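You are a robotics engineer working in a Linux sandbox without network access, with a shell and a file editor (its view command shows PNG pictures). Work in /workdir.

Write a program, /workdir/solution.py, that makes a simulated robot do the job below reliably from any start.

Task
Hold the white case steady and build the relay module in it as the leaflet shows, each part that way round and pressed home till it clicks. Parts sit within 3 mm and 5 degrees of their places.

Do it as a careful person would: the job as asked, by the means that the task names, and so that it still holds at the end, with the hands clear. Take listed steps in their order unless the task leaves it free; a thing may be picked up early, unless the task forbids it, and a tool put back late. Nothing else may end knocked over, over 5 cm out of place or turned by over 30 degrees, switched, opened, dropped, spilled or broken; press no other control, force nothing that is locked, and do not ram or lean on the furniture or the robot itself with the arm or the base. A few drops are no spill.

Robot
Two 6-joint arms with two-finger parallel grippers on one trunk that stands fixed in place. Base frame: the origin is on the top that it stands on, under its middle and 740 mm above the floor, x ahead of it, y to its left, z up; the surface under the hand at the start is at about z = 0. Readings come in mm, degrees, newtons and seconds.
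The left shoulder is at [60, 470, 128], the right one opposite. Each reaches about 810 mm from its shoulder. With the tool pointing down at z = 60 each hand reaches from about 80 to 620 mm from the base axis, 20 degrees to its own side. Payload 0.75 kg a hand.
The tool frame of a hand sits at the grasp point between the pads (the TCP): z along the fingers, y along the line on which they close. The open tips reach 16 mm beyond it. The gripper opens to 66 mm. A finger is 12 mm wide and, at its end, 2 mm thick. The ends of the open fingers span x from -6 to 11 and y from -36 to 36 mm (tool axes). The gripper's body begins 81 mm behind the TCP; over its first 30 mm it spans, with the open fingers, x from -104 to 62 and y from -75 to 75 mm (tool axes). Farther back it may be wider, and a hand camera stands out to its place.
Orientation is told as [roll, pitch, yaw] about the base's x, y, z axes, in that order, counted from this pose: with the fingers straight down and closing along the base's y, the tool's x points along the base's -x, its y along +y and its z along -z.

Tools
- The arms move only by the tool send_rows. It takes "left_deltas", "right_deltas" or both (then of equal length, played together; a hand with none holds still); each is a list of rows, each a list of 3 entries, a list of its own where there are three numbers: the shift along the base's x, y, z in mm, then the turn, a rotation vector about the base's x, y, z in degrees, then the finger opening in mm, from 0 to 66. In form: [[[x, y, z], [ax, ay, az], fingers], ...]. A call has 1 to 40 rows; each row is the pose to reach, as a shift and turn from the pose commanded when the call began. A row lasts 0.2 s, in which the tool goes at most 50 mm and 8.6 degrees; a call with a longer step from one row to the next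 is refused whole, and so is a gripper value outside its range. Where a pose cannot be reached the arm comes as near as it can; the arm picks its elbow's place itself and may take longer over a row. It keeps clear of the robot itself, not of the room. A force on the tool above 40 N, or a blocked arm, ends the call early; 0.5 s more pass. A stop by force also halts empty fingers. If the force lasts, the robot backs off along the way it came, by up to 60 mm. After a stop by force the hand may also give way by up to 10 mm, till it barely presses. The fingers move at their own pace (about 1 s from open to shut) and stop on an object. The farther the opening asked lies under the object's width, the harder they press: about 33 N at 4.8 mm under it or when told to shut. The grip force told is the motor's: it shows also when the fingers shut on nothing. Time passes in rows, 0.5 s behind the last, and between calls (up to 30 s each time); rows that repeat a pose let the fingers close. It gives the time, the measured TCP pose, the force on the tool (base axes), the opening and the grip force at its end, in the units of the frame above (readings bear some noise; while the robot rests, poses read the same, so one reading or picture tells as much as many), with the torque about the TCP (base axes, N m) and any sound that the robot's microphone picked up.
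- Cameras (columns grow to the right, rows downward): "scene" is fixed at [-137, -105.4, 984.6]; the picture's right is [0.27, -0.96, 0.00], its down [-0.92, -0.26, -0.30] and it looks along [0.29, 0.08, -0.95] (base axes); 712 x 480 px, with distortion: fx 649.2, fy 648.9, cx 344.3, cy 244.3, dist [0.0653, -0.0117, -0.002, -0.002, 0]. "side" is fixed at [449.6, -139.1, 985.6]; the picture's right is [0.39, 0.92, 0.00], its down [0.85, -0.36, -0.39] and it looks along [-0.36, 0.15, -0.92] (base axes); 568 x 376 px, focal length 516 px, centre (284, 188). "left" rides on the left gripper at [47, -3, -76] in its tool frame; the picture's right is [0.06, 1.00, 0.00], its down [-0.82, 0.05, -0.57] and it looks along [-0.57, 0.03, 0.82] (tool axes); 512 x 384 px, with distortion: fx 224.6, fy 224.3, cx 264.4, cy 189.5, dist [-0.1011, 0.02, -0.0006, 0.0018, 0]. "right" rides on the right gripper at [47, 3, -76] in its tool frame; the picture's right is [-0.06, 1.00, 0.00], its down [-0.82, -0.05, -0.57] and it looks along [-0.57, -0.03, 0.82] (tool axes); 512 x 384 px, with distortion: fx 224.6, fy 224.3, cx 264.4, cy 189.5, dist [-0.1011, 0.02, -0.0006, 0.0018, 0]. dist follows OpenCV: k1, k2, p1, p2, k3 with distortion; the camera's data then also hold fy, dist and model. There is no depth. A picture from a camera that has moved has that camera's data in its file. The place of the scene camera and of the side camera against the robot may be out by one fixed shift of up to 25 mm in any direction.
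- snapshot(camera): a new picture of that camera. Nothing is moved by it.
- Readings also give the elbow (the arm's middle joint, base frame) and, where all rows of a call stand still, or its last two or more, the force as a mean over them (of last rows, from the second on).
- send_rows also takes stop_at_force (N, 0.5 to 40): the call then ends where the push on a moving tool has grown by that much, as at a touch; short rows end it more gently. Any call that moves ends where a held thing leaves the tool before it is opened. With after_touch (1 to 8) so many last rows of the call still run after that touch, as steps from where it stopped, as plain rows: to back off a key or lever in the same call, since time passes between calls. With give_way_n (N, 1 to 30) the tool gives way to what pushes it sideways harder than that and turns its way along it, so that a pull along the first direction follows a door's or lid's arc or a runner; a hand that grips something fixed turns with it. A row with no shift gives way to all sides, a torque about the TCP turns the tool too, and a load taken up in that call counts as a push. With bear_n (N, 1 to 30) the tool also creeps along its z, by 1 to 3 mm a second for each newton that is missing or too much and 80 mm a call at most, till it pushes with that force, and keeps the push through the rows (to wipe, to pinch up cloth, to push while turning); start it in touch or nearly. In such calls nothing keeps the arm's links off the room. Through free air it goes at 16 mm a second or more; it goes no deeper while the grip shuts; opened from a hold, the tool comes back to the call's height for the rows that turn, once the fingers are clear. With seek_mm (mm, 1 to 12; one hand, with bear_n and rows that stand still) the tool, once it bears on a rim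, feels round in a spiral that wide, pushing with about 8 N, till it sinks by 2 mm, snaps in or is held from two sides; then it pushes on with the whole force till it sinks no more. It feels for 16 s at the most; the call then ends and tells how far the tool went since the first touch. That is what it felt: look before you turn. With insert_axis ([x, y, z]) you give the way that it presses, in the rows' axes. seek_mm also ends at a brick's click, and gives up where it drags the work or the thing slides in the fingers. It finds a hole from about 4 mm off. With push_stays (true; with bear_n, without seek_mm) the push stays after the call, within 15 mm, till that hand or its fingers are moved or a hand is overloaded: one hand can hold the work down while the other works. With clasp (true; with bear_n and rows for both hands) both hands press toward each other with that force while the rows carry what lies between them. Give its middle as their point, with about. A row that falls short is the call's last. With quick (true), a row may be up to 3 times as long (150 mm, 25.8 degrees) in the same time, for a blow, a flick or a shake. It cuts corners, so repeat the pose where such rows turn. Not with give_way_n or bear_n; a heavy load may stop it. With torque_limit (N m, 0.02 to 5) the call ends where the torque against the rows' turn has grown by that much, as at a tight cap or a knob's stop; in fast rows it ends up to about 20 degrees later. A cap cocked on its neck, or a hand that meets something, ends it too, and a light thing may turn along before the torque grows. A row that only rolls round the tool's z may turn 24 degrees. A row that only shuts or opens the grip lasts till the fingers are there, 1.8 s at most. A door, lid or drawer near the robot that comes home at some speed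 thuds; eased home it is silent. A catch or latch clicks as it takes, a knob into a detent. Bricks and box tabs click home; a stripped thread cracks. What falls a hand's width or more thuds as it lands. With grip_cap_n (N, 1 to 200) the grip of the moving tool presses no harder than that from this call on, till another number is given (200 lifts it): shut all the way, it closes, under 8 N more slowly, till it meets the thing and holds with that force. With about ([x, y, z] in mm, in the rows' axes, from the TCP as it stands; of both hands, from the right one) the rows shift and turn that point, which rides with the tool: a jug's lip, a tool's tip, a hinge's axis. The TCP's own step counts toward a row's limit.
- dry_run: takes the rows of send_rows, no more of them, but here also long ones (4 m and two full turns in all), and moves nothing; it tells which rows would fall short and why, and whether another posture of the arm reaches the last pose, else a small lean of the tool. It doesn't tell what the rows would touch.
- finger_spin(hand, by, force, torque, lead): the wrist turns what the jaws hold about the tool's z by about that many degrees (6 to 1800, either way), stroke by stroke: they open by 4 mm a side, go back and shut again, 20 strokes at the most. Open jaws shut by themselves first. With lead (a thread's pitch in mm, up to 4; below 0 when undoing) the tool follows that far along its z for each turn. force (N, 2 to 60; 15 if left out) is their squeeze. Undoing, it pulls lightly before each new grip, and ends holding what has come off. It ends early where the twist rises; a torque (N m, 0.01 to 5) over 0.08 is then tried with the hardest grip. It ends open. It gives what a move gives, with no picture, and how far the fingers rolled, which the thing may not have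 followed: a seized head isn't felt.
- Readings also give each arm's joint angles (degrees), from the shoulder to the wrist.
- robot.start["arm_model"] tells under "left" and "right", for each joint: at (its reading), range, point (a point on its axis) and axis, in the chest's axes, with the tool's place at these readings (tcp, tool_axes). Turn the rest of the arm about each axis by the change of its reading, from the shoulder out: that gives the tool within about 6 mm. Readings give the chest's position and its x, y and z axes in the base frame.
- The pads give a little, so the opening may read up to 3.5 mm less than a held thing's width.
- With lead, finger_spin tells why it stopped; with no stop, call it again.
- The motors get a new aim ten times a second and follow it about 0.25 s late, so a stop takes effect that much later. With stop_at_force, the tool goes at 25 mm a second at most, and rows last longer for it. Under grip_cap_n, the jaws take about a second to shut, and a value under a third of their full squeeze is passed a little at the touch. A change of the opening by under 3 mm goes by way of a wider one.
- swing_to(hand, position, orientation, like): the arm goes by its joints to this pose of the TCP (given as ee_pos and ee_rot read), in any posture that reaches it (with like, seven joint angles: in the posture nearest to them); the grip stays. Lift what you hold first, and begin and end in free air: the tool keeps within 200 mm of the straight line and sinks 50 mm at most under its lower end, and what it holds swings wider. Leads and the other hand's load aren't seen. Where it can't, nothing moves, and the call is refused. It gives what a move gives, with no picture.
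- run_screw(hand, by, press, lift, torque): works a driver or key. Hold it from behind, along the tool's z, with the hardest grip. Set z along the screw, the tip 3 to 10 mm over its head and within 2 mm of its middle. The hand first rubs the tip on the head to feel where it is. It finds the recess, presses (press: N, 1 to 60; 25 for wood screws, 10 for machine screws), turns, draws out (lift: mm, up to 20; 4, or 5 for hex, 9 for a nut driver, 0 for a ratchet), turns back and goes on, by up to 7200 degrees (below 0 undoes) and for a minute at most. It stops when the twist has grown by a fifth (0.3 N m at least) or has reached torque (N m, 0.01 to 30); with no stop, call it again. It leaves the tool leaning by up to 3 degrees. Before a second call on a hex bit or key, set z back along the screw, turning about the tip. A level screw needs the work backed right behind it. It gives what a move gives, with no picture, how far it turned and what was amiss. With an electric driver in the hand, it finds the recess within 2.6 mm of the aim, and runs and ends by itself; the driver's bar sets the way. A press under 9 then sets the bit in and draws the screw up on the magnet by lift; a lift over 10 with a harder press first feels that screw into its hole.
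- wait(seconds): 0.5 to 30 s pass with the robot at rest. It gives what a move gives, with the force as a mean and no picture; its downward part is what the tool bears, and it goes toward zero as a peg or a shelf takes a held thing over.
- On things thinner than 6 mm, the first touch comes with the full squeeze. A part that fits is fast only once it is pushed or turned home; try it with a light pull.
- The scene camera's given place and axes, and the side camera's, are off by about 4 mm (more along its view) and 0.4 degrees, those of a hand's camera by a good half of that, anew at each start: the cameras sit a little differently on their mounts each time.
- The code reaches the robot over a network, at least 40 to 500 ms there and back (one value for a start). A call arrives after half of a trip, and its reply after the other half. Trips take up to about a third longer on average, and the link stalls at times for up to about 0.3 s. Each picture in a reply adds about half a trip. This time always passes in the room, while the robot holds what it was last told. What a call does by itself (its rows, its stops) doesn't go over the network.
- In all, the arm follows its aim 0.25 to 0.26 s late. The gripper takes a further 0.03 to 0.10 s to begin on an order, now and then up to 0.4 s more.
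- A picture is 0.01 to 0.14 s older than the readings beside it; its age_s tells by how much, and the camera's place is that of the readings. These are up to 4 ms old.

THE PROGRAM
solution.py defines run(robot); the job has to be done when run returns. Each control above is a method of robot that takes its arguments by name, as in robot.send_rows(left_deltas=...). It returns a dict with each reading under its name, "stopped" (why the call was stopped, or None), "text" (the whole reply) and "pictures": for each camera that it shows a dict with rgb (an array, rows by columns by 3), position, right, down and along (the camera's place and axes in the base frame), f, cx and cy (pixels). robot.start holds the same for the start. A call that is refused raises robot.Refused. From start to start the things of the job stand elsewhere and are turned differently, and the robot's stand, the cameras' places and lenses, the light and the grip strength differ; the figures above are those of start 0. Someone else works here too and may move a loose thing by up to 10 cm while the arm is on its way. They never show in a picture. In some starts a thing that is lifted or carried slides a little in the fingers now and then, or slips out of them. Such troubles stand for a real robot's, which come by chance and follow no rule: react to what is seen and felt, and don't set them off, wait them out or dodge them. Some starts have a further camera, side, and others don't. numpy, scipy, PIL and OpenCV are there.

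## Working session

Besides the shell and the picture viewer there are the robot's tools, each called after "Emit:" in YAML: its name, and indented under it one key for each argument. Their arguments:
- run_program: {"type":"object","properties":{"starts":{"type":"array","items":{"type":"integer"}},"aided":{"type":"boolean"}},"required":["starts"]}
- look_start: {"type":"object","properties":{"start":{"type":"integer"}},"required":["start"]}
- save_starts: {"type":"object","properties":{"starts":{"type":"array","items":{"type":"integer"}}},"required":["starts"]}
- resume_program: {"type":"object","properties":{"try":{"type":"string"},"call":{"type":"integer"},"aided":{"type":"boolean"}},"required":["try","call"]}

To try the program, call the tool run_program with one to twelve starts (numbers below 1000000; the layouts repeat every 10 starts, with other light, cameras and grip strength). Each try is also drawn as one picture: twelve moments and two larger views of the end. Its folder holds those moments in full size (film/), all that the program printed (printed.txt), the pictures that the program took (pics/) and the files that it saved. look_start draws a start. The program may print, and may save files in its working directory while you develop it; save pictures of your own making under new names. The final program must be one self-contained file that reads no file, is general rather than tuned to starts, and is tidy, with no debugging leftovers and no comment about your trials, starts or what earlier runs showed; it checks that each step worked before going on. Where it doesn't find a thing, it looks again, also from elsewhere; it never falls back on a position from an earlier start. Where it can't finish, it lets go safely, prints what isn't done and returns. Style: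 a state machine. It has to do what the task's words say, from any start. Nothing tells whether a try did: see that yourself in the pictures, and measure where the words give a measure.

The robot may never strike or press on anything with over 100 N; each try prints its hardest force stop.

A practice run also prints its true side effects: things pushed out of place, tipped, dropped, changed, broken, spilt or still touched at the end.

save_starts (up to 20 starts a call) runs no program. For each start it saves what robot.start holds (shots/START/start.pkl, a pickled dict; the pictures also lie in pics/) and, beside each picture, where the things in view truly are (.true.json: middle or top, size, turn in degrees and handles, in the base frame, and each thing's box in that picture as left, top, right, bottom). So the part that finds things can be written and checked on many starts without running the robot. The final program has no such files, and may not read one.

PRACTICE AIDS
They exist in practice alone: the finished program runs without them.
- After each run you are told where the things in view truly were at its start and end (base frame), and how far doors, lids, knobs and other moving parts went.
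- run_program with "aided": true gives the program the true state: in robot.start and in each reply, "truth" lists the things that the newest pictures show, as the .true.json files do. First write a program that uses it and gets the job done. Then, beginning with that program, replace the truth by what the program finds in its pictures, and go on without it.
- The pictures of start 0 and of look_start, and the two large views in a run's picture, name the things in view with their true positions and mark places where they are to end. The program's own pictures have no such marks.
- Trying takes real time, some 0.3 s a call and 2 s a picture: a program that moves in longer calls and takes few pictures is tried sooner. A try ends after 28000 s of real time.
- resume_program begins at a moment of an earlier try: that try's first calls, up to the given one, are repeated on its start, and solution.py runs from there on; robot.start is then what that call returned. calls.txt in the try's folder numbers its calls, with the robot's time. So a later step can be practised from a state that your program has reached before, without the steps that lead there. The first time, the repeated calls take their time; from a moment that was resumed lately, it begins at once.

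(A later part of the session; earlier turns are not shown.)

Emit:
run_program:
  starts: [30,31,32,33,34,35,36,37,38,39]

```text
start 30: the program ran to its end; ended at 1509 s after 827 calls; force stops 0; side effects: none; picture: runs/036_start30/film.png
truly, at the start (base frame, mm): white module case middle [167.0, 38.0, 7.0], turned -64.0 degrees; green relay board middle [55.0, 281.0, 28.0], turned -89.0 degrees; orange relay middle [203.0, -155.0, 21.0], turned -76.0 degrees; blue relay middle [226.0, -248.0, 21.0], turned -76.0 degrees; blue relay middle [215.0, -201.0, 21.0], turned -76.0 degrees; orange relay middle [238.0, -295.0, 21.0], turned -76.0 degrees; silver converter module middle [155.0, -208.0, 20.0], turned -76.0 degrees; red radio module middle [144.0, -165.0, 22.0], turned -76.0 degrees; yellow fuse middle [164.0, -245.0, 19.0], turned -76.0 degrees; grey module hood middle [224.0, 262.0, 24.0], turned -103.0 degrees; black display middle [178.0, -303.0, 15.0], turned -76.0 degrees; green terminal plug middle [-67.0, -113.0, 7.0], turned -80.0 degrees; green terminal plug middle [64.0, -202.0, 7.0], turned -64.0 degrees; green terminal plug middle [-2.0, -259.0, 7.0], turned 53.0 degrees; green terminal plug middle [-30.0, -343.0, 7.0], turned 121.0 degrees; leaflet middle [384.0, 120.0, 133.0], turned -90.0 degrees
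truly, at the end (base frame, mm): white module case middle [170.0, 3.0, 7.0], turned -65.0 degrees; green relay board middle [170.0, 4.0, 24.0], turned -65.0 degrees; grey module hood middle [170.0, 4.0, 34.0], turned -65.0 degrees; black display middle [185.0, -29.0, 61.0], turned -65.0 degrees; green terminal plug middle [-67.0, -113.0, 7.0], turned -80.0 degrees; green terminal plug middle [97.0, 23.0, 12.0], turned -65.0 degrees; green terminal plug middle [115.0, -43.0, 7.0], turned -80.0 degrees; green terminal plug middle [-30.0, -343.0, 7.0], turned 121.0 degrees; parts holder middle [193.0, -231.0, 6.0], turned -75.0 degrees; leaflet middle [384.0, 120.0, 133.0], turned -90.0 degrees; plate rest middle [55.0, 282.0, 6.0], turned -89.0 degrees; carton of type plates middle [530.0, -395.0, 25.0], turned -95.0 degrees; carton of rail clips middle [520.0, 455.0, 28.0], turned -86.0 degrees
  ! 384 ['heard: pop']
  ! 411 ['heard: pop']
PRESS: the case is not where it was
  ! 414 ['heard: pop']
  ! 484 ['the right tool went since the first touch: [1.3, 1.5, -0.7]', 'stopped in row 3 (right hand): it sank and bears again, or is held from two sides; the commanded pose is now the measured one']
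  ! 501 ['heard: pop']
  ! 513 ['heard: pop']
PICK: the plug 2 is not where it was
PICK: the right arm was held up: out of reach
  ! 644 ['heard: pop']
PICK: the right arm was held up: out of reach
PICK: the right arm was held up: out of reach
PICK: the right arm was held up: out of reach
PICK: the right arm was held up: out of reach
PICK: the right arm was held up: out of reach
PICK: the right arm was held up: out of reach
HOLD: the left arm was held up: out of reach
PICK: the right arm was held up: out of reach
PICK: the right arm was held up: out of reach
Not done: back plug 1, back plug 2, a part that came loose again
real 2142s cpu 135s

start 31: the program ran to its end; ended at 2090 s after 1253 calls; force stops 1, the hardest at 40 N; side effects: none; picture: runs/036_start31/film.png
truly, at the start (base frame, mm): white module case middle [111.0, 19.0, 7.0], turned -93.0 degrees; green relay board middle [9.0, 252.0, 28.0], turned -63.0 degrees; orange relay middle [268.0, -165.0, 21.0], turned -114.0 degrees; blue relay middle [230.0, -253.0, 21.0], turned -114.0 degrees; blue relay middle [249.0, -209.0, 21.0], turned -114.0 degrees; orange relay middle [210.0, -297.0, 21.0], turned -114.0 degrees; silver converter module middle [197.0, -178.0, 20.0], turned -114.0 degrees; red radio module middle [215.0, -138.0, 22.0], turned -114.0 degrees; yellow fuse middle [182.0, -213.0, 19.0], turned -114.0 degrees; grey module hood middle [244.0, 174.0, 24.0], turned -58.0 degrees; black display middle [158.0, -268.0, 15.0], turned -114.0 degrees; green terminal plug middle [90.0, -140.0, 7.0], turned -64.0 degrees; green terminal plug middle [62.0, -232.0, 7.0], turned -96.0 degrees; green terminal plug middle [-9.0, -142.0, 7.0], turned 118.0 degrees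; green terminal plug middle [65.0, -286.0, 7.0], turned 66.0 degrees; leaflet middle [455.0, -50.0, 133.0], turned -87.0 degrees
truly, at the end (base frame, mm): white module case middle [159.0, 26.0, 7.0], turned -85.0 degrees; green relay board middle [159.0, 26.0, 24.0], turned -85.0 degrees; grey module hood middle [159.0, 26.0, 34.0], turned -85.0 degrees; black display middle [162.0, -10.0, 61.0], turned -85.0 degrees; green terminal plug middle [210.0, -6.0, 22.0], turned -83.0 degrees; green terminal plug middle [223.0, 61.0, 7.0], turned 98.0 degrees; green terminal plug middle [114.0, -14.0, 22.0], turned -91.0 degrees; green terminal plug middle [108.0, 57.0, 22.0], turned -86.0 degrees; parts holder middle [213.0, -218.0, 6.0], turned -113.0 degrees; plate rest middle [9.0, 252.0, 6.0], turned -63.0 degrees; leaflet middle [455.0, -50.0, 133.0], turned -87.0 degrees; carton of type plates middle [530.0, -395.0, 25.0], turned -95.0 degrees; carton of rail clips middle [520.0, 455.0, 28.0], turned -86.0 degrees
FIND: the plug 4 is nowhere to be seen
  ! 228 ['the right tool went since the first touch: [-0.2, 0.4, -3.5]', 'heard: snap', 'stopped in row 3 (right hand): it sank and bears again, or is held from two sides; the commanded pose is now the measured one']
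  ! 299 ['the right tool went since the first touch: [0.2, 0.4, -5.9]', 'heard: snap', 'stopped in row 3 (right hand): it sank and bears again, or is held from two sides; the commanded pose is now the measured one']
ALIGN: the plug 1 would not line up
PRESS: the case is not where it was
PRESS: the case is not where it was
PRESS: the plug 1 did not click home
  ! 606 ['heard: pop']
  ! 607 ['heard: thud', 'stopped in row 12 (right hand): the held thing left the tool; the commanded pose is now the measured one']
ALIGN: the right arm was held up: stopped in row 12 (right hand): the held thing left the tool; the commanded pose is now the measured one
  ! 642 ['heard: pop']
  ! 643 ['the right tool went since the first touch: [-0.2, -0.6, 0.2]', 'heard: snap', 'stopped in row 3 (right hand): it sank and bears again, or is held from two sides; the commanded pose is now the measured one']
ALIGN: the plug 2 would not line up
ALIGN: the plug 2 would not line up
PRESS: the plug 3 did not click home
HOLD: the case has moved
  ! 851 ['the left upper arm leant on something, up to 40 N', 'stopped in row 14 (left hand): the arm was blocked (upper arm on something outside); the commanded pose is now the measured one']
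HOLD: the left arm was held up: stopped in row 14 (left hand): the arm was blocked (upper arm on something outside); the commanded pose is now the measured one
PRESS: the case is not where it was
  ! 963 ['heard: pop']
  ! 966 ['heard: pop']
  ! 994 ['heard: pop']
  ! 1002 ['heard: pop']
  ! 1028 ['heard: pop']
  ! 1029 ['the right tool went since the first touch: [-0.1, -0.1, 0.2]', 'heard: snap, pop', 'stopped in row 3 (right hand): it sank and bears again, or is held from two sides; the commanded pose is now the measured one']
  ! 1049 ['heard: pop']
PICK: the case is not where it was
  ! 1054 ['heard: pop']
  ! 1091 ['stopped in row 3 (left hand): the force on the tool passed its limit at 40 N (the readings are from after the stop); the commanded pose is now the measured one']
HOLD: the case has moved
  ! 1121 ['heard: pop']
  ! 1130 ['heard: pop']
Not done: a part that came loose again
real 3450s cpu 190s

start 32: the program ran to its end; ended at 1349 s after 828 calls; force stops 0; side effects: none; picture: runs/036_start32/film.png
truly, at the start (base frame, mm): white module case middle [181.0, 22.0, 7.0], turned -56.0 degrees; green relay board middle [48.0, 278.0, 28.0], turned -118.0 degrees; orange relay middle [315.0, -244.0, 21.0], turned -125.0 degrees; blue relay middle [261.0, -323.0, 21.0], turned -125.0 degrees; blue relay middle [288.0, -283.0, 21.0], turned -125.0 degrees; orange relay middle [233.0, -362.0, 21.0], turned -125.0 degrees; silver converter module middle [243.0, -243.0, 20.0], turned -125.0 degrees; red radio module middle [268.0, -206.0, 22.0], turned -125.0 degrees; yellow fuse middle [222.0, -274.0, 19.0], turned -125.0 degrees; grey module hood middle [224.0, 274.0, 24.0], turned -69.0 degrees; black display middle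 [187.0, -323.0, 15.0], turned -125.0 degrees; green terminal plug middle [102.0, -156.0, 7.0], turned -121.0 degrees; green terminal plug middle [33.0, -155.0, 7.0], turned -121.0 degrees; green terminal plug middle [66.0, -216.0, 7.0], turned 101.0 degrees; green terminal plug middle [56.0, -278.0, 7.0], turned 55.0 degrees; leaflet middle [465.0, 107.0, 133.0], turned -106.0 degrees
truly, at the end (base frame, mm): white module case middle [220.0, -10.0, 7.0], turned -50.0 degrees; green relay board middle [220.0, -10.0, 24.0], turned -50.0 degrees; orange relay middle [179.0, 38.0, 28.0], turned -50.0 degrees; blue relay middle [201.0, 12.0, 28.0], turned -50.0 degrees; blue relay middle [190.0, 25.0, 28.0], turned -50.0 degrees; orange relay middle [212.0, -1.0, 28.0], turned -50.0 degrees; silver converter module middle [237.0, -31.0, 27.0], turned -50.0 degrees; red radio module middle [249.0, -45.0, 29.0], turned -50.0 degrees; yellow fuse middle [260.0, -58.0, 26.0], turned -50.0 degrees; grey module hood middle [220.0, -10.0, 34.0], turned -50.0 degrees; black display middle [243.0, -38.0, 61.0], turned -50.0 degrees; green terminal plug middle [206.0, -69.0, 22.0], turned -51.0 degrees; green terminal plug middle [237.0, 53.0, 19.0], turned 135.0 degrees; green terminal plug middle [279.0, -7.0, 22.0], turned 131.0 degrees; green terminal plug middle [160.0, -25.0, 12.0], turned -49.0 degrees; parts holder middle [250.0, -288.0, 6.0], turned -125.0 degrees
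HOLD: the case is not where it was
  ! 100 ['the left tool went since the first touch: [1.7, 1.6, -1.8]', 'heard: snap', 'stopped in row 3 (left hand): it sank and bears again, or is held from two sides; the commanded pose is now the measured one']
  ! 140 ['the right tool went since the first touch: [-0.5, 0.6, -5.9]', 'heard: snap', 'stopped in row 3 (right hand): it sank and bears again, or is held from two sides; the commanded pose is now the measured one']
  ! 171 ['the right tool went since the first touch: [-0.2, -0.4, -3.8]', 'heard: snap', 'stopped in row 3 (right hand): it sank and bears again, or is held from two sides; the commanded pose is now the measured one']
  ! 200 ['the right tool went since the first touch: [0.2, 0.5, -5.2]', 'heard: snap', 'stopped in row 3 (right hand): it sank and bears again, or is held from two sides; the commanded pose is now the measured one']
  ! 252 ['the right tool went since the first touch: [0.0, 0.2, -4.2]', 'heard: snap', 'stopped in row 3 (right hand): it sank and bears again, or is held from two sides; the commanded pose is now the measured one']
  ! 304 ['the right tool went since the first touch: [-0.3, -0.2, -5.2]', 'heard: snap', 'stopped in row 3 (right hand): it sank and bears again, or is held from two sides; the commanded pose is now the measured one']
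  ! 406 ['heard: pop']
PRESS: the plug 1 did not click home
  ! 486 ['heard: pop']
  ! 514 ['heard: pop']
  ! 515 ['the right tool went since the first touch: [1.5, -0.5, -1.1]', 'stopped in row 3 (right hand): it sank and bears again, or is held from two sides; the commanded pose is now the measured one']
  ! 534 ['heard: pop']
  ! 540 ['heard: pop']
  ! 547 ['heard: pop']
HOLD: the case has moved
  ! 653 ['heard: pop']
  ! 672 ['heard: pop']
  ! 699 ['heard: pop']
  ! 702 ['heard: pop']
  ! 708 ['heard: pop']
PRESS: the plug 4 did not click home
Not done: a part that came loose again
real 2351s cpu 77s

start 33: the program ran to its end; ended at 1358 s after 717 calls; force stops 0; side effects: none; picture: runs/036_start33/film.png
truly, at the start (base frame, mm): white module case middle [194.0, 22.0, 7.0], turned -101.0 degrees; green relay board middle [45.0, 249.0, 28.0], turned -95.0 degrees; orange relay middle [247.0, -148.0, 21.0], turned -68.0 degrees; blue relay middle [282.0, -238.0, 21.0], turned -68.0 degrees; blue relay middle [264.0, -193.0, 21.0], turned -68.0 degrees; orange relay middle [300.0, -282.0, 21.0], turned -68.0 degrees; silver converter module middle [206.0, -208.0, 20.0], turned -68.0 degrees; red radio module middle [189.0, -167.0, 22.0], turned -68.0 degrees; yellow fuse middle [220.0, -243.0, 19.0], turned -68.0 degrees; grey module hood middle [197.0, 290.0, 24.0], turned -122.0 degrees; black display middle [242.0, -299.0, 15.0], turned -68.0 degrees; green terminal plug middle [96.0, -48.0, 7.0], turned -71.0 degrees; green terminal plug middle [64.0, -191.0, 7.0], turned -108.0 degrees; green terminal plug middle [26.0, -252.0, 7.0], turned 74.0 degrees; green terminal plug middle [122.0, -367.0, 7.0], turned 80.0 degrees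; leaflet middle [491.0, 94.0, 133.0], turned -93.0 degrees
truly, at the end (base frame, mm): white module case middle [252.0, 27.0, 7.0], turned -66.0 degrees; green relay board middle [252.0, 27.0, 24.0], turned -66.0 degrees; grey module hood middle [252.0, 27.0, 34.0], turned -66.0 degrees; black display middle [267.0, -5.0, 61.0], turned -65.0 degrees; green terminal plug middle [96.0, -48.0, 7.0], turned -71.0 degrees; green terminal plug middle [193.0, 41.0, 22.0], turned -68.0 degrees; green terminal plug middle [137.0, -278.0, 7.0], turned -60.0 degrees; green terminal plug middle [122.0, -367.0, 7.0], turned 80.0 degrees; parts holder middle [248.0, -225.0, 6.0], turned -69.0 degrees; plate rest middle [45.0, 249.0, 6.0], turned -95.0 degrees; leaflet middle [491.0, 94.0, 133.0], turned -93.0 degrees; carton of type plates middle [580.0, -395.0, 25.0], turned -95.0 degrees; carton of rail clips middle [570.0, 455.0, 28.0], turned -86.0 degrees
 held from two sides; the commanded pose is now the measured one']
  ! 521 ['heard: snap, pop']
  ! 548 ['the left upper arm leant on something, up to 65 N', 'stopped in row 16 (left hand): the arm was blocked (upper arm on something outside); the commanded pose is now the measured one']
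HOLD: the left arm was held up: stopped in row 16 (left hand): the arm was blocked (upper arm on something outside); the commanded pose is now the measured one
HOLD: the case has moved
  ! 561 ['the left upper arm leant on something, up to 64 N', 'stopped in row 14 (left hand): the arm was blocked (upper arm on something outside); the commanded pose is now the measured one']
HOLD: the left arm was held up: stopped in row 14 (left hand): the arm was blocked (upper arm on something outside); the commanded pose is now the measured one
  ! 603 ['heard: pop']
PRESS: the plug 2 did not click home
  ! 611 ['the left upper arm leant on something, up to 58 N', 'stopped in row 19 (left hand): the arm was blocked (upper arm on something outside); the commanded pose is now the measured one']
RECOVER: the left arm was held up: stopped in row 19 (left hand): the arm was blocked (upper arm on something outside); the commanded pose is now the measured one
HOLD: the case has moved
  ! 622 ['the left upper arm leant on something, up to 56 N', 'stopped in row 14 (left hand): the arm was blocked (upper arm on something outside); the commanded pose is now the measured one']
HOLD: the left arm was held up: stopped in row 14 (left hand): the arm was blocked (upper arm on something outside); the commanded pose is now the measured one
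PRESS: the case is not where it was
  ! 664 ['the left upper arm leant on something, up to 61 N', 'stopped in row 14 (left hand): the arm was blocked (upper arm on something outside); the commanded pose is now the measured one']
HOLD: the left arm was held up: stopped in row 14 (left hand): the arm was blocked (upper arm on something outside); the commanded pose is now the measured one
PRESS: the case is not where it was
  ! 705 ['the left upper arm leant on something, up to 61 N', 'stopped in row 20 (left hand): the arm was blocked (upper arm on something outside); the commanded pose is now the measured one']
RECOVER: the left arm was held up: stopped in row 20 (left hand): the arm was blocked (upper arm on something outside); the commanded pose is now the measured one
Not done: front plug 2, back plug 1, back plug 2, a part that came loose again
real 1884s cpu 75s

start 34: the program ran to its end; ended at 985 s after 623 calls; force stops 0; side effects: none; picture: runs/036_start34/film.png
truly, at the start (base frame, mm): white module case middle [156.0, 26.0, 7.0], turned -56.0 degrees; green relay board middle [-6.0, 260.0, 28.0], turned -69.0 degrees; orange relay middle [210.0, -179.0, 21.0], turned -79.0 degrees; blue relay middle [228.0, -273.0, 21.0], turned -79.0 degrees; blue relay middle [219.0, -226.0, 21.0], turned -79.0 degrees; orange relay middle [237.0, -320.0, 21.0], turned -79.0 degrees; silver converter module middle [158.0, -230.0, 20.0], turned -79.0 degrees; red radio module middle [150.0, -186.0, 22.0], turned -79.0 degrees; yellow fuse middle [165.0, -267.0, 19.0], turned -79.0 degrees; grey module hood middle [216.0, 321.0, 24.0], turned -109.0 degrees; black display middle [177.0, -326.0, 15.0], turned -79.0 degrees; green terminal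 plug middle [-14.0, -90.0, 7.0], turned -114.0 degrees; green terminal plug middle [20.0, -154.0, 7.0], turned -116.0 degrees; green terminal plug middle [-40.0, -235.0, 7.0], turned 71.0 degrees; green terminal plug middle [8.0, -229.0, 7.0], turned 117.0 degrees; leaflet middle [420.0, 60.0, 133.0], turned -97.0 degrees
truly, at the end (base frame, mm): white module case middle [195.0, 8.0, 7.0], turned -48.0 degrees; green relay board middle [195.0, 8.0, 24.0], turned -48.0 degrees; orange relay middle [153.0, 54.0, 28.0], turned -48.0 degrees; blue relay middle [176.0, 29.0, 28.0], turned -48.0 degrees; blue relay middle [165.0, 42.0, 28.0], turned -48.0 degrees; orange relay middle [187.0, 16.0, 28.0], turned -49.0 degrees; silver converter module middle [213.0, -13.0, 28.0], turned -48.0 degrees; red radio module middle [226.0, -27.0, 29.0], turned -48.0 degrees; yellow fuse middle [237.0, -39.0, 26.0], turned -48.0 degrees; grey module hood middle [195.0, 8.0, 34.0], turned -48.0 degrees; black display middle [220.0, -19.0, 61.0], turned -48.0 degrees; green terminal plug middle [-14.0, -90.0, 7.0], turned -114.0 degrees; green terminal plug middle [132.0, -1.0, 22.0], turned -47.0 degrees; green terminal plug middle [207.0, 67.0, 22.0], turned 132.0 degrees; green terminal plug middle [184.0, -51.0, 22.0], turned -50.0 degrees; parts holder middle [195.0, -256.0, 6.0], turned -79.0 degrees
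  ! 144 ['the right tool went since the first touch: [-0.2, -0.2, -4.4]', 'heard: snap', 'stopped in row 3 (right hand): it sank and bears again, or is held from two sides; the commanded pose is now the measured one']
  ! 363 ['heard: pop']
  ! 388 ['heard: pop']
  ! 415 ['heard: pop']
  ! 416 ['the right tool went since the first touch: [2.6, -0.8, -1.6]', 'heard: snap', 'stopped in row 3 (right hand): it sank and bears again, or is held from two sides; the commanded pose is now the measured one']
ALIGN: the plug 4 would not line up
RELAY: the right arm was held up: out of reach
RELAY: the right arm was held up: out of reach
RELAY: the right arm was held up: out of reach
CHOOSE: there is no room to put the back plug 2 in
CHOOSE: there is no room to put the back plug 2 in
CHOOSE: there is no room to put the back plug 2 in
CHOOSE: there is no room to put the back plug 2 in
CHOOSE: there is no room to put the back plug 2 in
CHOOSE: there is no room to put the back plug 2 in
CHOOSE: there is no room to put the back plug 2 in
CHOOSE: there is no room to put the back plug 2 in
Not done: back plug 2
real 1453s cpu 75s

start 35: the program ran to its end; ended at 2062 s after 1012 calls; force stops 0; side effects: none; picture: runs/036_start35/film.png
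truly, at the start (base frame, mm): white module case middle [142.0, 18.0, 7.0], turned -109.0 degrees; green relay board middle [17.0, 268.0, 28.0], turned -78.0 degrees; orange relay middle [209.0, -173.0, 21.0], turned -99.0 degrees; blue relay middle [195.0, -268.0, 21.0], turned -99.0 degrees; blue relay middle [202.0, -220.0, 21.0], turned -99.0 degrees; orange relay middle [187.0, -315.0, 21.0], turned -99.0 degrees; silver converter module middle [144.0, -203.0, 20.0], turned -99.0 degrees; red radio module middle [151.0, -160.0, 22.0], turned -99.0 degrees; yellow fuse middle [138.0, -241.0, 19.0], turned -99.0 degrees; grey module hood middle [150.0, 275.0, 24.0], turned -103.0 degrees; black display middle [129.0, -300.0, 15.0], turned -99.0 degrees; green terminal plug middle [-26.0, -162.0, 7.0], turned -80.0 degrees; green terminal plug middle [17.0, -161.0, 7.0], turned -89.0 degrees; green terminal plug middle [-23.0, -214.0, 7.0], turned 75.0 degrees; green terminal plug middle [25.0, -211.0, 7.0], turned 109.0 degrees; leaflet middle [388.0, 60.0, 133.0], turned -82.0 degrees
truly, at the end (base frame, mm): white module case middle [178.0, 15.0, 7.0], turned -119.0 degrees; green relay board middle [178.0, 15.0, 24.0], turned -119.0 degrees; grey module hood middle [180.0, 20.0, 41.0], turned -119.0 degrees; black display middle [163.0, -10.0, 69.0], turned -119.0 degrees; green terminal plug middle [150.0, 72.0, 22.0], turned -120.0 degrees; green terminal plug middle [118.0, 8.0, 22.0], turned -119.0 degrees; green terminal plug middle [284.0, -281.0, 7.0], turned 119.0 degrees; green terminal plug middle [267.0, 4.0, 13.0], turned 60.0 degrees; parts holder middle [171.0, -241.0, 6.0], turned -99.0 degrees; plate rest middle [17.0, 268.0, 6.0],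 turned -78.0 degrees; leaflet middle [455.0, 89.0, 133.0], turned -83.0 degrees; carton of type plates middle [530.0, -395.0, 25.0], turned -95.0 degrees; carton of rail clips middle [520.0, 455.0, 28.0], turned -86.0 degrees
  ! 129 ['the right tool went since the first touch: [-0.1, 0.9, -5.2]', 'heard: snap', 'stopped in row 3 (right hand): it sank and bears again, or is held from two sides; the commanded pose is now the measured one']
  ! 417 ['heard: pop']
ALIGN: the plug 1 would not line up
  ! 495 ['heard: pop']
the plug 1 does not seem to sit right
  ! 517 ['heard: pop']
  ! 518 ['the right tool went since the first touch: [-0.8, -1.7, 0.2]', 'stopped in row 3 (right hand): it sank and bears again, or is held from two sides; the commanded pose is now the measured one']
  ! 548 ['heard: pop']
PRESS: the case is not where it was
RELEASE: the case is not where it was
  ! 570 ['the left upper arm leant on something, up to 48 N', 'stopped in row 15 (left hand): the arm was blocked (upper arm on something outside); the commanded pose is now the measured one']
HOLD: the left arm was held up: stopped in row 15 (left hand): the arm was blocked (upper arm on something outside); the commanded pose is now the measured one
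  ! 627 ['heard: pop']
  ! 637 ['heard: pop']
  ! 679 ['heard: pop']
PICK: the case is not where it was
the plug 1 does not seem to sit right
ALIGN: the case is not where it was
ALIGN: the case is not where it was
ALIGN: the case is not where it was
ALIGN: the case is not where it was
ALIGN: the case is not where it was
ALIGN: the case is not where it was
ALIGN: the case is not where it was
ALIGN: the case is not where it was
ALIGN: the case is not where it was
ALIGN: the case is not where it was
  ! 1000 ['the left upper arm leant on something, up to 44 N', 'stopped in row 14 (left hand): the arm was blocked (upper arm on something outside); the commanded pose is now the measured one']
HOLD: the left arm was held up: stopped in row 14 (left hand): the arm was blocked (upper arm on something outside); the commanded pose is now the measured one
Not done: back plug 2, a part that came loose again
real 3271s cpu 179s

start 36: the program ran to its end; ended at 1226 s after 737 calls; force stops 0; side effects: none; picture: runs/036_start36/film.png
truly, at the start (base frame, mm): white module case middle [187.0, 30.0, 7.0], turned -67.0 degrees; green relay board middle [-15.0, 231.0, 28.0], turned -110.0 degrees; orange relay middle [266.0, -163.0, 21.0], turned -88.0 degrees; blue relay middle [269.0, -259.0, 21.0], turned -88.0 degrees; blue relay middle [267.0, -211.0, 21.0], turned -88.0 degrees; orange relay middle [270.0, -307.0, 21.0], turned -88.0 degrees; silver converter module middle [207.0, -205.0, 20.0], turned -88.0 degrees; red radio module middle [206.0, -161.0, 22.0], turned -88.0 degrees; yellow fuse middle [208.0, -243.0, 19.0], turned -88.0 degrees; grey module hood middle [196.0, 259.0, 24.0], turned -121.0 degrees; black display middle [210.0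, -303.0, 15.0], turned -88.0 degrees; green terminal plug middle [89.0, -126.0, 7.0], turned -95.0 degrees; green terminal plug middle [42.0, -226.0, 7.0], turned -57.0 degrees; green terminal plug middle [7.0, -300.0, 7.0], turned 81.0 degrees; green terminal plug middle [-43.0, -245.0, 7.0], turned 82.0 degrees; leaflet middle [445.0, -12.0, 133.0], turned -97.0 degrees
truly, at the end (base frame, mm): white module case middle [217.0, 49.0, 7.0], turned -50.0 degrees; green relay board middle [217.0, 49.0, 24.0], turned -50.0 degrees; grey module hood middle [217.0, 49.0, 34.0], turned -50.0 degrees; black display middle [240.0, 21.0, 61.0], turned -49.0 degrees; green terminal plug middle [89.0, -126.0, 7.0], turned -95.0 degrees; green terminal plug middle [42.0, -226.0, 7.0], turned -57.0 degrees; green terminal plug middle [7.0, -300.0, 7.0], turned 81.0 degrees; green terminal plug middle [152.0, 45.0, 22.0], turned -71.0 degrees; parts holder middle [239.0, -239.0, 6.0], turned -88.0 degrees; plate rest middle [-15.0, 231.0, 6.0], turned -110.0 degrees; carton of type plates middle [530.0, -395.0, 25.0], turned -95.0 degrees; leaflet middle [445.0, -12.0, 133.0], turned -97.0 degrees; carton of rail clips middle [520.0, 455.0, 28.0], turned -86.0 degrees
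ALIGN: the board would not line up
  ! 182 ['the right tool went since the first touch: [-0.2, 0.5, -4.6]', 'heard: snap', 'stopped in row 3 (right hand): it sank and bears again, or is held from two sides; the commanded pose is now the measured one']
  ! 405 ['the right tool went since the first touch: [0.0, 0.0, -0.3]', 'heard: snap', 'stopped in row 3 (right hand): it sank and bears again, or is held from two sides; the commanded pose is now the measured one']
  ! 427 ['heard: pop']
  ! 449 ['heard: pop']
  ! 451 ['heard: pop']
the plug 1 does not seem to sit right
  ! 483 ['the right tool went since the first touch: [-1.9, -1.8, 1.1]', 'heard: pop', 'stopped in row 3 (right hand): it sank and bears again, or is held from two sides; the commanded pose is now the measured one']
PRESS: the case is not where it was
  ! 524 ['heard: pop']
RELEASE: the case is not where it was
  ! 528 ['heard: pop']
PICK: the right arm was held up: out of reach
PICK: the right arm was held up: out of reach
PICK: the right arm was held up: out of reach
PICK: the right arm was held up: out of reach
PICK: the right arm was held up: out of reach
PICK: the right arm was held up: out of reach
PICK: the right arm was held up: out of reach
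PICK: the right arm was held up: out of reach
PICK: the right arm was held up: out of reach
PICK: the right arm was held up: out of reach
Not done: front plug 2, back plug 1, back plug 2, a part that came loose again
real 1830s cpu 70s

start 37: the program ran to its end; ended at 1272 s after 774 calls; force stops 0; side effects: none; picture: runs/036_start37/film.png
truly, at the start (base frame, mm): white module case middle [186.0, 52.0, 7.0], turned -104.0 degrees; green relay board middle [55.0, 269.0, 28.0], turned -105.0 degrees; orange relay middle [228.0, -158.0, 21.0], turned -93.0 degrees; blue relay middle [223.0, -254.0, 21.0], turned -93.0 degrees; blue relay middle [225.0, -206.0, 21.0], turned -93.0 degrees; orange relay middle [220.0, -302.0, 21.0], turned -93.0 degrees; silver converter module middle [166.0, -195.0, 20.0], turned -93.0 degrees; red radio module middle [168.0, -151.0, 22.0], turned -93.0 degrees; yellow fuse middle [164.0, -233.0, 19.0], turned -93.0 degrees; grey module hood middle [215.0, 304.0, 24.0], turned -112.0 degrees; black display middle [161.0, -293.0, 15.0], turned -93.0 degrees; green terminal plug middle [73.0, -49.0, 7.0], turned -82.0 degrees; green terminal plug middle [55.0, -133.0, 7.0], turned -63.0 degrees; green terminal plug middle [72.0, -283.0, 7.0], turned 78.0 degrees; green terminal plug middle [69.0, -201.0, 7.0], turned 122.0 degrees; leaflet middle [431.0, 11.0, 133.0], turned -105.0 degrees
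truly, at the end (base frame, mm): white module case middle [191.0, 33.0, 7.0], turned -93.0 degrees; green relay board middle [191.0, 33.0, 24.0], turned -93.0 degrees; grey module hood middle [191.0, 33.0, 34.0], turned -93.0 degrees; black display middle [189.0, -2.0, 61.0], turned -93.0 degrees; green terminal plug middle [73.0, -49.0, 7.0], turned -82.0 degrees; green terminal plug middle [247.0, 59.0, 12.0], turned 87.0 degrees; green terminal plug middle [146.0, 72.0, 22.0], turned -93.0 degrees; green terminal plug middle [141.0, 1.0, 22.0], turned -98.0 degrees; parts holder middle [197.0, -227.0, 6.0], turned -93.0 degrees; plate rest middle [55.0, 269.0, 6.0], turned -105.0 degrees; leaflet middle [431.0, 11.0, 133.0], turned -105.0 degrees; carton of type plates middle [530.0, -395.0, 25.0], turned -95.0 degrees; carton of rail clips middle [520.0, 455.0, 28.0], turned -86.0 degrees
PRESS: the plug 3 did not click home
ALIGN: the plug 3 would not line up
  ! 569 ['heard: pop']
  ! 576 ['heard: pop']
  ! 609 ['heard: pop']
  ! 610 ['the right tool went since the first touch: [3.4, -0.4, -0.6]', 'heard: snap', 'stopped in row 3 (right hand): it sank and bears again, or is held from two sides; the commanded pose is now the measured one']
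PICK: the case is not where it was
RELAY: the left arm was held up: out of reach
RELAY: the left arm was held up: out of reach
RELAY: the right arm was held up: out of reach
CHOOSE: there is no room to put the back plug 2 in
CHOOSE: there is no room to put the back plug 2 in
CHOOSE: there is no room to put the back plug 2 in
CHOOSE: there is no room to put the back plug 2 in
CHOOSE: there is no room to put the back plug 2 in
CHOOSE: there is no room to put the back plug 2 in
CHOOSE: there is no room to put the back plug 2 in
CHOOSE: there is no room to put the back plug 2 in
Not done: back plug 2, a part that came loose again
real 1881s cpu 86s

start 38: the program ran to its end; ended at 1382 s after 855 calls; force stops 0; side effects: none; picture: runs/036_start38/film.png
truly, at the start (base frame, mm): white module case middle [174.0, -5.0, 7.0], turned -90.0 degrees; green relay board middle [61.0, 297.0, 28.0], turned -71.0 degrees; orange relay middle [262.0, -177.0, 21.0], turned -87.0 degrees; blue relay middle [268.0, -272.0, 21.0], turned -87.0 degrees; blue relay middle [265.0, -224.0, 21.0], turned -87.0 degrees; orange relay middle [271.0, -320.0, 21.0], turned -87.0 degrees; silver converter module middle [204.0, -220.0, 20.0], turned -87.0 degrees; red radio module middle [202.0, -176.0, 22.0], turned -87.0 degrees; yellow fuse middle [207.0, -258.0, 19.0], turned -87.0 degrees; grey module hood middle [193.0, 270.0, 24.0], turned -103.0 degrees; black display middle [210.0, -318.0, 15.0], turned -87.0 degrees; green terminal plug middle [-9.0, -127.0, 7.0], turned -65.0 degrees; green terminal plug middle [79.0, -178.0, 7.0], turned -126.0 degrees; green terminal plug middle [18.0, -224.0, 7.0], turned 79.0 degrees; green terminal plug middle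 [4.0, -292.0, 7.0], turned 78.0 degrees; leaflet middle [486.0, 7.0, 133.0], turned -79.0 degrees
truly, at the end (base frame, mm): white module case middle [207.0, -2.0, 7.0], turned -84.0 degrees; green relay board middle [207.0, -2.0, 24.0], turned -84.0 degrees; grey module hood middle [207.0, -2.0, 34.0], turned -83.0 degrees; black display middle [211.0, -38.0, 61.0], turned -83.0 degrees; green terminal plug middle [163.0, -43.0, 22.0], turned -84.0 degrees; green terminal plug middle [151.0, 30.0, 22.0], turned -95.0 degrees; green terminal plug middle [258.0, -32.0, 22.0], turned 98.0 degrees; green terminal plug middle [250.0, 40.0, 22.0], turned 97.0 degrees; parts holder middle [236.0, -251.0, 6.0], turned -87.0 degrees; plate rest middle [61.0, 297.0, 6.0], turned -71.0 degrees; leaflet middle [486.0, 7.0, 133.0], turned -79.0 degrees; carton of type plates middle [580.0, -395.0, 25.0], turned -95.0 degrees; carton of rail clips middle [570.0, 455.0, 28.0], turned -86.0 degrees
  ! 244 ['the right tool went since the first touch: [0.0, 0.0, -5.2]', 'heard: snap', 'stopped in row 3 (right hand): it sank and bears again, or is held from two sides; the commanded pose is now the measured one']
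  ! 335 ['the right tool went since the first touch: [-0.5, 4.1, -6.5]', 'heard: snap', 'stopped in row 3 (right hand): it sank and bears again, or is held from two sides; the commanded pose is now the measured one']
  ! 372 ['heard: pop']
ALIGN: the case is not where it was
PRESS: the case is not where it was
ALIGN: the case is not where it was
ALIGN: the case is not where it was
ALIGN: the case is not where it was
ALIGN: the case is not where it was
ALIGN: the case is not where it was
ALIGN: the case is not where it was
  ! 622 ['heard: pop']
HOLD: the case has moved
ALIGN: the plug 3 would not line up
  ! 748 ['heard: pop']
PRESS: the case is not where it was
The module is built.
real 2124s cpu 113s

start 39: the program ran to its end; ended at 1571 s after 974 calls; force stops 0; side effects: none; picture: runs/036_start39/film.png
truly, at the start (base frame, mm): white module case middle [162.0, 31.0, 7.0], turned -122.0 degrees; green relay board middle [50.0, 249.0, 28.0], turned -98.0 degrees; orange relay middle [267.0, -208.0, 21.0], turned -99.0 degrees; blue relay middle [251.0, -302.0, 21.0], turned -99.0 degrees; blue relay middle [259.0, -255.0, 21.0], turned -99.0 degrees; orange relay middle [244.0, -350.0, 21.0], turned -99.0 degrees; silver converter module middle [201.0, -237.0, 20.0], turned -99.0 degrees; red radio module middle [208.0, -194.0, 22.0], turned -99.0 degrees; yellow fuse middle [195.0, -275.0, 19.0], turned -99.0 degrees; grey module hood middle [276.0, 300.0, 24.0], turned -79.0 degrees; black display middle [185.0, -334.0, 15.0], turned -99.0 degrees; green terminal plug middle [93.0, -120.0, 7.0], turned -98.0 degrees; green terminal plug middle [153.0, -136.0, 7.0], turned -73.0 degrees; green terminal plug middle [123.0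, -206.0, 7.0], turned 103.0 degrees; green terminal plug middle [90.0, -254.0, 7.0], turned 70.0 degrees; leaflet middle [511.0, 85.0, 133.0], turned -87.0 degrees
truly, at the end (base frame, mm): white module case middle [211.0, -41.0, 7.0], turned -76.0 degrees; green relay board middle [238.0, -86.0, 52.0], turned -107.0 degrees; grey module hood middle [247.0, -89.0, 49.0], turned -107.0 degrees; black display middle [261.0, -132.0, 48.0], turned -107.0 degrees; green terminal plug middle [93.0, -120.0, 7.0], turned -98.0 degrees; green terminal plug middle [152.0, -153.0, 7.0], turned 150.0 degrees; green terminal plug middle [138.0, 2.0, 7.0], turned -74.0 degrees; green terminal plug middle [90.0, -254.0, 7.0], turned 70.0 degrees; parts holder middle [226.0, -278.0, 6.0], turned -99.0 degrees; plate rest middle [50.0, 249.0, 6.0], turned -98.0 degrees; leaflet middle [511.0, 85.0, 133.0], turned -87.0 degrees; carton of type plates middle [580.0, -395.0, 25.0], turned -95.0 degrees; carton of rail clips middle [570.0, 455.0, 28.0], turned -86.0 degrees
.3, -6.4]', 'heard: snap', 'stopped in row 3 (right hand): it sank and bears again, or is held from two sides; the commanded pose is now the measured one']
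  ! 529 ['heard: pop']
PRESS: the case is not where it was
  ! 576 ['the left upper arm leant on something, up to 49 N', 'stopped in row 15 (left hand): the arm was blocked (upper arm on something outside); the commanded pose is now the measured one']
HOLD: the left arm was held up: stopped in row 15 (left hand): the arm was blocked (upper arm on something outside); the commanded pose is now the measured one
  ! 613 ['heard: pop']
PRESS: the case is not where it was
  ! 683 ['the right tool went since the first touch: [0.5, -4.0, 1.0]', 'heard: pop']
PICK: the plug 1 is not where it was
PRESS: the case is not where it was
  ! 775 ['the left upper arm leant on something, up to 46 N', 'stopped in row 16 (left hand): the arm was blocked (upper arm on something outside); the commanded pose is now the measured one']
HOLD: the left arm was held up: stopped in row 16 (left hand): the arm was blocked (upper arm on something outside); the commanded pose is now the measured one
ALIGN: the case is not where it was
PRESS: the case is not where it was
  ! 836 ['the left upper arm leant on something, up to 46 N', 'stopped in row 15 (left hand): the arm was blocked (upper arm on something outside); the commanded pose is now the measured one']
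HOLD: the left arm was held up: stopped in row 15 (left hand): the arm was blocked (upper arm on something outside); the commanded pose is now the measured one
ALIGN: the case is not where it was
  ! 864 ['the left upper arm leant on something, up to 45 N', 'stopped in row 16 (left hand): the arm was blocked (upper arm on something outside); the commanded pose is now the measured one']
HOLD: the left arm was held up: stopped in row 16 (left hand): the arm was blocked (upper arm on something outside); the commanded pose is now the measured one
PRESS: the case is not where it was
  ! 926 ['the left upper arm leant on something, up to 52 N', 'stopped in row 15 (left hand): the arm was blocked (upper arm on something outside); the commanded pose is now the measured one']
HOLD: the left arm was held up: stopped in row 15 (left hand): the arm was blocked (upper arm on something outside); the commanded pose is now the measured one
PRESS: the case is not where it was
  ! 960 ['heard: pop']
Not done: front plug 2, back plug 1, back plug 2, a part that came loose again
real 2616s cpu 112s
```

```bash
cd /workdir/runs; for s in 30 34 38; do echo == $s; awk '/HOLD front plug 1/{f=1} f' 036_start$s/trace.txt | grep -v "rate\|see " | head -42 | cut -c1-190; done
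```

```text
== 30
CK 368 (368) HOLD front plug 1 652s
  ! 384 ['heard: pop']
CK 384 (384) PICK front plug 1 675s
CK 396 (396) ALIGN front plug 1 695s
  offset 400 17.1 [ 1.   0.  -3.1] [-0.4 -0.5  0.1] F [-0.2 -0.4  2.8] case [165.8  42.1  -0.8] -64.7 [ 0.8 -2.9 20.7]
  offset 404 11.3 [ 0.2  0.  -0.8] [ 0.1 -0.  -0.5] F [ 0.7  8.4 -3.4] case [165.7  42.6  -1.3] -64.6 [ 0.7 -2.7 19.2]
  offset 405 11.2 [ 0.1  0.  -0.8] [ 0.2 -0.1 -0.7] F [ 0.7  8.4 -3.4] case [165.7  42.6  -1.4] -64.4 [ 0.7 -2.7 19.2]
  offset 406 11.1 [ 0.1  0.  -0.9] [ 0.2 -0.1 -0.6] F [ 0.7  8.4 -3.4] case [165.6  42.6  -1.4] -64.5 [ 0.7 -2.7 19.2]
CK 406 (406) PRESS front plug 1 712s
  offset 406 11.1 [ 0.1  0.  -0.9] [ 0.2 -0.1 -0.6] F [ 0.7  8.4 -3.4] case [165.6  42.6  -1.4] -64.5 [ 0.7 -2.7 19.2]
  offset 408 7.9 [-1.4  0.  -0.4] [ 0.  -0.1 -0. ] F [ -2.5 -13.8  -0.3] case [165.4  42.6  -0.9] -64.5 [ 1.4 -2.9 19.1]
  offset 410 7.0 [-0.8  0.  -0.9] [ 0.4 -0.1 -1.3] F [-5.3  0.8  3.5] case [170.5  44.6  -0.9] -63.2 [ 4.2 -6.4 18.3]
  ! 411 ['heard: pop']
PRESS: the case is not where it was
CK 412 (412) RECOVER front plug 1 724s
  ! 413 ['heard: snap']
  ! 414 ['heard: pop']
  offset 414 -9.9 [ 6.9  0.  -0.8] [ 1.3 -0.5 -1.2] F [ 0.9 -0.8  2. ] case [170.5  44.6  -0.9] -63.2 [ 1.8 -2.5 22.7]
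CK 423 (423) CHOOSE front plug 1 747s
  plan 8 take 12 plug 1 y90p-0 hold 12 y-30p-56 x (-68, 17)
CK 423 (423) FIND front plug 1 747s
 chart [-1.1 -0.2  0.4  2.6  0.5  3.9 -1.  -0.4  0.3  2.3  1.3  2.9] [ 0.9 12.1  0.8] [('tray', 188, -231, -76), ('case', 188, 57, -52), ('leaflet', 382, 120, -90), ('plug 2', -5, -260, 56),
CK 427 (427) CHOOSE front plug 1 756s
  plan 12 take 16 plug 1 y90p0 hold 12 y-60p-56 x (-68, 17)
CK 427 (427) HOLD front plug 1 756s
CK 436 (436) PICK front plug 1 772s
CK 436 (436) ALIGN front plug 1 772s
  offset 440 15.6 [ 0.2  0.  -1.1] [-0.   0.1  0. ] F [0.5 0.2 3.3] case [188.6  55.7  -0.2] -52.2 [ 0.7 -1.1 20.2]
  offset 444 10.4 [-0.2  0.   1.4] [ 0.1  0.1 -0.1] F [-1.7 -9.9  2.4] case [188.6  55.9  -0.3] -52.1 [ 2.  -0.8 19.5]
  offset 448 10.9 [ 0.5  0.  -0. ] [ 0.1 -0.5 -0.2] F [-1.1 -5.5 -1.8] case [188.7  56.3  -1. ] -52.0 [ 0.9 -0.8 20.6]
CK 448 (448) PRESS front plug 1 801s
  offset 448 10.9 [ 0.5  0.  -0. ] [ 0.1 -0.5 -0.2] F [-1.1 -5.5 -1.8] case [188.7  56.3  -1. ] -52.0 [ 0.9 -0.8 20.6]
  offset 450 7.8 [-1.3  0.  -0.3] [-0.  -0.2 -0.3] F [ -2.3 -13.3   0.7] case [188.4  56.2  -0.5] -51.8 [ 0.9 -1.2 20.1]
  ! 451 ['heard: snap']
  offset 452 7.5 [-0.6  0.  -0. ] [-0.1 -0.3 -0.4] F [-6.3 -9.6  4.9] case [190.   57.4  -0.7] -51.3 [ 3.3 -3.4 21.5]
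CK 453 (453) RELEASE front plug 1 811s
CK 456 (456) CHOOSE front plug 1 817s
  plan 16 take 16 display y0p-0 hold 16 y0p-45 x (-94, 0)
CK 456 (456) HOLD display 817s
  ! 458 ['heard: snap']
CK 471 (471) PICK display 843s
CK 480 (480) PRESS display 872s
== 34
CK 354 (354) HOLD front plug 1 768s
  ! 363 ['heard: pop']
CK 363 (363) PICK front plug 1 783s
CK 373 (373) ALIGN front plug 1 806s
  offset 377 15.9 [-0.1  0.  -1. ] [-0.2 -0.   0.3] F [-0.9  2.8  3.3] case [183.2   3.4  -0.6] -55.9 [ 1.  -3.6 22.5]
  offset 379 11.7 [-0.   0.  -0.5] [ 0.   0.4 -0.3] F [-1.7 -9.9 -0.1] case [182.9   3.6  -1.1] -55.8 [ 1.6 -4.1 22.6]
CK 379 (379) PRESS front plug 1 821s
  offset 379 11.7 [-0.   0.  -0.5] [ 0.   0.4 -0.3] F [-1.7 -9.9 -0.1] case [182.9   3.6  -1.1] -55.8 [ 1.6 -4.1 22.6]
  offset 381 7.9 [-0.6  0.  -1.9] [-0.1 -0.  -0.1] F [ -4.  -11.9  -1.9] case [183.3   3.7  -0.9] -56.0 [ 1.7 -3.8 21.9]
  offset 383 7.0 [-0.5  0.  -1.8] [-0.4 -0.2  0.2] F [ -8.8 -16.2  -1. ] case [183.2   3.9  -0.8] -55.9 [ 5.5 -3.9 21.7]
  ! 384 ['heard: snap']
  offset 385 6.7 [-0.4  0.  -1.7] [-0.3 -0.2  0.2] F [-12.4 -20.9   3.2] case [184.    4.5  -1. ] -55.9 [ 9.   0.2 25.8]
CK 386 (386) RELEASE front plug 1 834s
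  ! 387 ['heard: snap']
  ! 388 ['heard: pop']
CK 389 (389) CHOOSE front plug 1 839s
  plan 16 take 16 display y0p-0 hold 16 y0p-45 x (-94, 0)
CK 389 (389) HOLD display 839s
  ! 391 ['heard: snap']
CK 403 (403) PICK display 872s
CK 412 (412) PRESS display 906s
  offset 412 0.4 [0. 0. 0.] [-0.   0.  -0.2] F [-2.1 -4.9  3.1] case [184.4   5.7  -0.1] -56.4 [-0.8  3.9  0.8]
  offset 413 0.2 [ 0.1 -0.   0. ] [ 0.1  0.1 -0.2] F [-1.9 -2.6  9.6] case [184.4   5.7  -0.1] -56.4 [-1.7  3.1  1.5]
  offset 414 0.2 [ 0.1 -0.   0. ] [ 0.1  0.  -0.2] F [ 0.3  1.  17.2] case [184.4   5.7  -0.1] -56.4 [-2.4  4.7  3.8]
  ! 415 ['heard: pop']
  ! 416 ['the right tool went since the first touch: [2.6, -0.8, -1.6]', 'heard: snap', 'stopped in row 3 (right hand): it sank and bears again, or is held from two sides; the commanded pose
CK 416 (416) RELEASE display 966s
CK 420 (420) CHOOSE display 976s
  plan 13 take 16 plug 2 y-90p-0 hold 13 y-90p-45 x (-5, 17)
CK 420 (420) HOLD front plug 2 976s
CK 433 (433) PICK front plug 2 1009s
CK 443 (443) ALIGN front plug 2 1034s
  offset 447 16.6 [-0.6  0.  -1.5] [-0.6  0.4  0.3] F [ 0.6 -0.1  3.4] case [190.1   4.6   2.6] -55.2 [ 0.9 -2.8 20.3]
  offset 451 10.0 [1.8 0.  1.9] [ 0.8 -0.6 -0.1] F [-0.9 -3.  -3.5] case [189.1   5.4   0.2] -55.1 [ 0.4 -3.6 20.4]
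  offset 455 10.4 [0.3 0.  1.5] [ 0.1 -0.1  0.1] F [-0.5 -4.6 -3.4] case [188.4   5.8  -0.7] -55.1 [ 0.3 -2.9 19.2]
  offset 459 10.8 [-0.3  0.  -0.3] [ 0.1 -0.4 -0. ] F [-1.2  1.1  2. ] case [188.4   5.9  -1. ] -55.2 [ 0.4 -2.9 19.2]
CK 459 (459) PRESS front plug 2 1080s
  offset 459 10.8 [-0.3  0.  -0.3] [ 0.1 -0.4 -0. ] F [-1.2  1.1  2. ] case [188.4   5.9  -1. ] -55.2 [ 0.4 -2.9 19.2]
  offset 461 8.2 [-0.8  0.  -2.4] [-0.4 -0.3  0.1] F [-5.6 -9.5  0.6] case [188.3   5.8  -0.8] -55.2 [ 0.1 -2.1 19.4]
  offset 463 7.6 [-0.6  0.  -2.2] [-0.7 -0.4  0.5] F [-9.  -9.4  1.5] case [188.5   5.8  -0.7] -55.2 [ 7.9 -5.2 23. ]
  offset 465 7.3 [-0.4  0.  -2.3] [-0.5 -0.4  0.1] F [-9.3 -7.3  4.4] case [189.3   6.3  -0.6] -54.8 [ 8.9 -1.1 23.3]
  offset 467 3.3 [ 0.2  0.  -2.4] [ 0.2 -0.  -0.3] F [-13.2 -10.6  -1.3] case [189.7   6.7  -0.5] -54.2 [ 8.9  1.3 22.7]
== 38
CK 363 (363) HOLD front plug 1 642s
  ! 372 ['heard: pop']
CK 372 (372) PICK front plug 1 652s
CK 381 (381) ALIGN front plug 1 670s
ALIGN: the case is not where it was
CK 385 (385) RECOVER front plug 1 680s
  offset 387 15.0 [ 3.7  0.  -6. ] [ 0.1 -0.7 -0.2] F [ 0.1 -8.3 -2.2] case [166.   -7.3  -0.7] -100.3 [-1.4  0.6 20.3]
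CK 394 (394) CHOOSE front plug 1 703s
  plan 9 take 15 plug 1 y90p-12 hold 12 y120p56 x (-68, 17)
CK 394 (394) FIND front plug 1 703s
 chart [ 0.4  0.5  0.2  0.1  0.6  3.4 -0.1  0.   0.3 -0.5  2.6 -0.7] [-24.8  -5.1   2.3] [('tray', 228, -252, -87), ('case', 166, -8, -100), ('leaflet', 478, 6, -79), ('plug 2', -18, -128, -
CK 398 (398) CHOOSE front plug 1 713s
  plan 9 take 16 plug 1 y90p-12 hold 12 y120p56 x (-68, 17)
CK 398 (398) HOLD front plug 1 713s
CK 407 (407) PICK front plug 1 727s
CK 407 (407) ALIGN front plug 1 727s
  offset 411 15.0 [ 0.6  0.  -5.4] [ 0.  -0.6 -0.1] F [0.  3.3 3.7] case [166.2  -6.9  -1.3] -100.5 [ 0.2 -1.  21.6]
  offset 415 12.2 [-1.1  0.   0.5] [0.  0.1 0.6] F [ 1.5 -0.6  0.7] case [166.5  -6.9  -1.3] -100.6 [ 0.6 -0.6 20. ]
  offset 417 11.1 [-0.3  0.  -0.2] [ 0.  -0.   0.6] F [0.  5.7 0.4] case [166.4  -7.1  -1.3] -100.6 [-1.  -0.1 20.9]
CK 417 (417) PRESS front plug 1 747s
  offset 417 11.1 [-0.3  0.  -0.2] [ 0.  -0.   0.6] F [0.  5.7 0.4] case [166.4  -7.1  -1.3] -100.6 [-1.  -0.1 20.9]
  offset 419 9.2 [0.1 0.  0.3] [-0.4  0.   0.2] F [-2.2 10.5 -2.6] case [166.5  -7.2  -1.4] -100.6 [ 1.3 -0.4 20.8]
  offset 421 7.0 [-0.2  0.   0.3] [ 0.1  0.1 -0.3] F [-7.   9.4 -2.9] case [167.5  -7.7  -1.4] -100.3 [ 3.3 -1.1 22.5]
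PRESS: the case is not where it was
CK 423 (423) RECOVER front plug 1 757s
  offset 425 -9.9 [0.9 0.  0.3] [ 0.9 -0.1 -1.1] F [-0.5 -4.5 -6.7] case [167.5  -7.7  -1.4] -100.3 [ 2.3 -1.3 23.5]
CK 432 (432) CHOOSE front plug 1 781s
  plan 9 take 16 plug 1 y90p-12 hold 12 y120p56 x (-68, 17)
CK 432 (432) FIND front plug 1 781s
 chart [ 0.4  0.5  0.2  0.1  0.7  3.5 -0.1  0.   0.3 -0.6  2.6 -0.7] [-24.9  -5.4   2.2] [('tray', 228, -252, -87), ('case', 186, -10, -95), ('leaflet', 477, 6, -79), ('plug 2', -18, -128, -
CK 436 (436) CHOOSE front plug 1 793s
  plan 12 take 16 plug 1 y90p-12 hold 12 y-30p-56 x (-68, 17)
CK 436 (436) HOLD front plug 1 793s
  ! 437 ['the left upper arm leant on something, up to 9 N']
  ! 438 ['the left upper arm leant on something, up to 15 N']
CK 445 (445) PICK front plug 1 812s
CK 445 (445) ALIGN front plug 1 812s
ALIGN: the case is not where it was
CK 449 (449) RECOVER front plug 1 826s
  offset 451 15.9 [ 2.8  0.  -9.2] [ 0.1 -0.8  0.2] F [-1.  -8.  -1.4] case [185.8  -8.8  -0.7] -95.7 [ 1.6 -2.4 20. ]
CK 458 (458) CHOOSE front plug 1 856s
  plan 12 take 16 plug 1 y90p-12 hold 12 y-30p-56 x (-68, 17)
```

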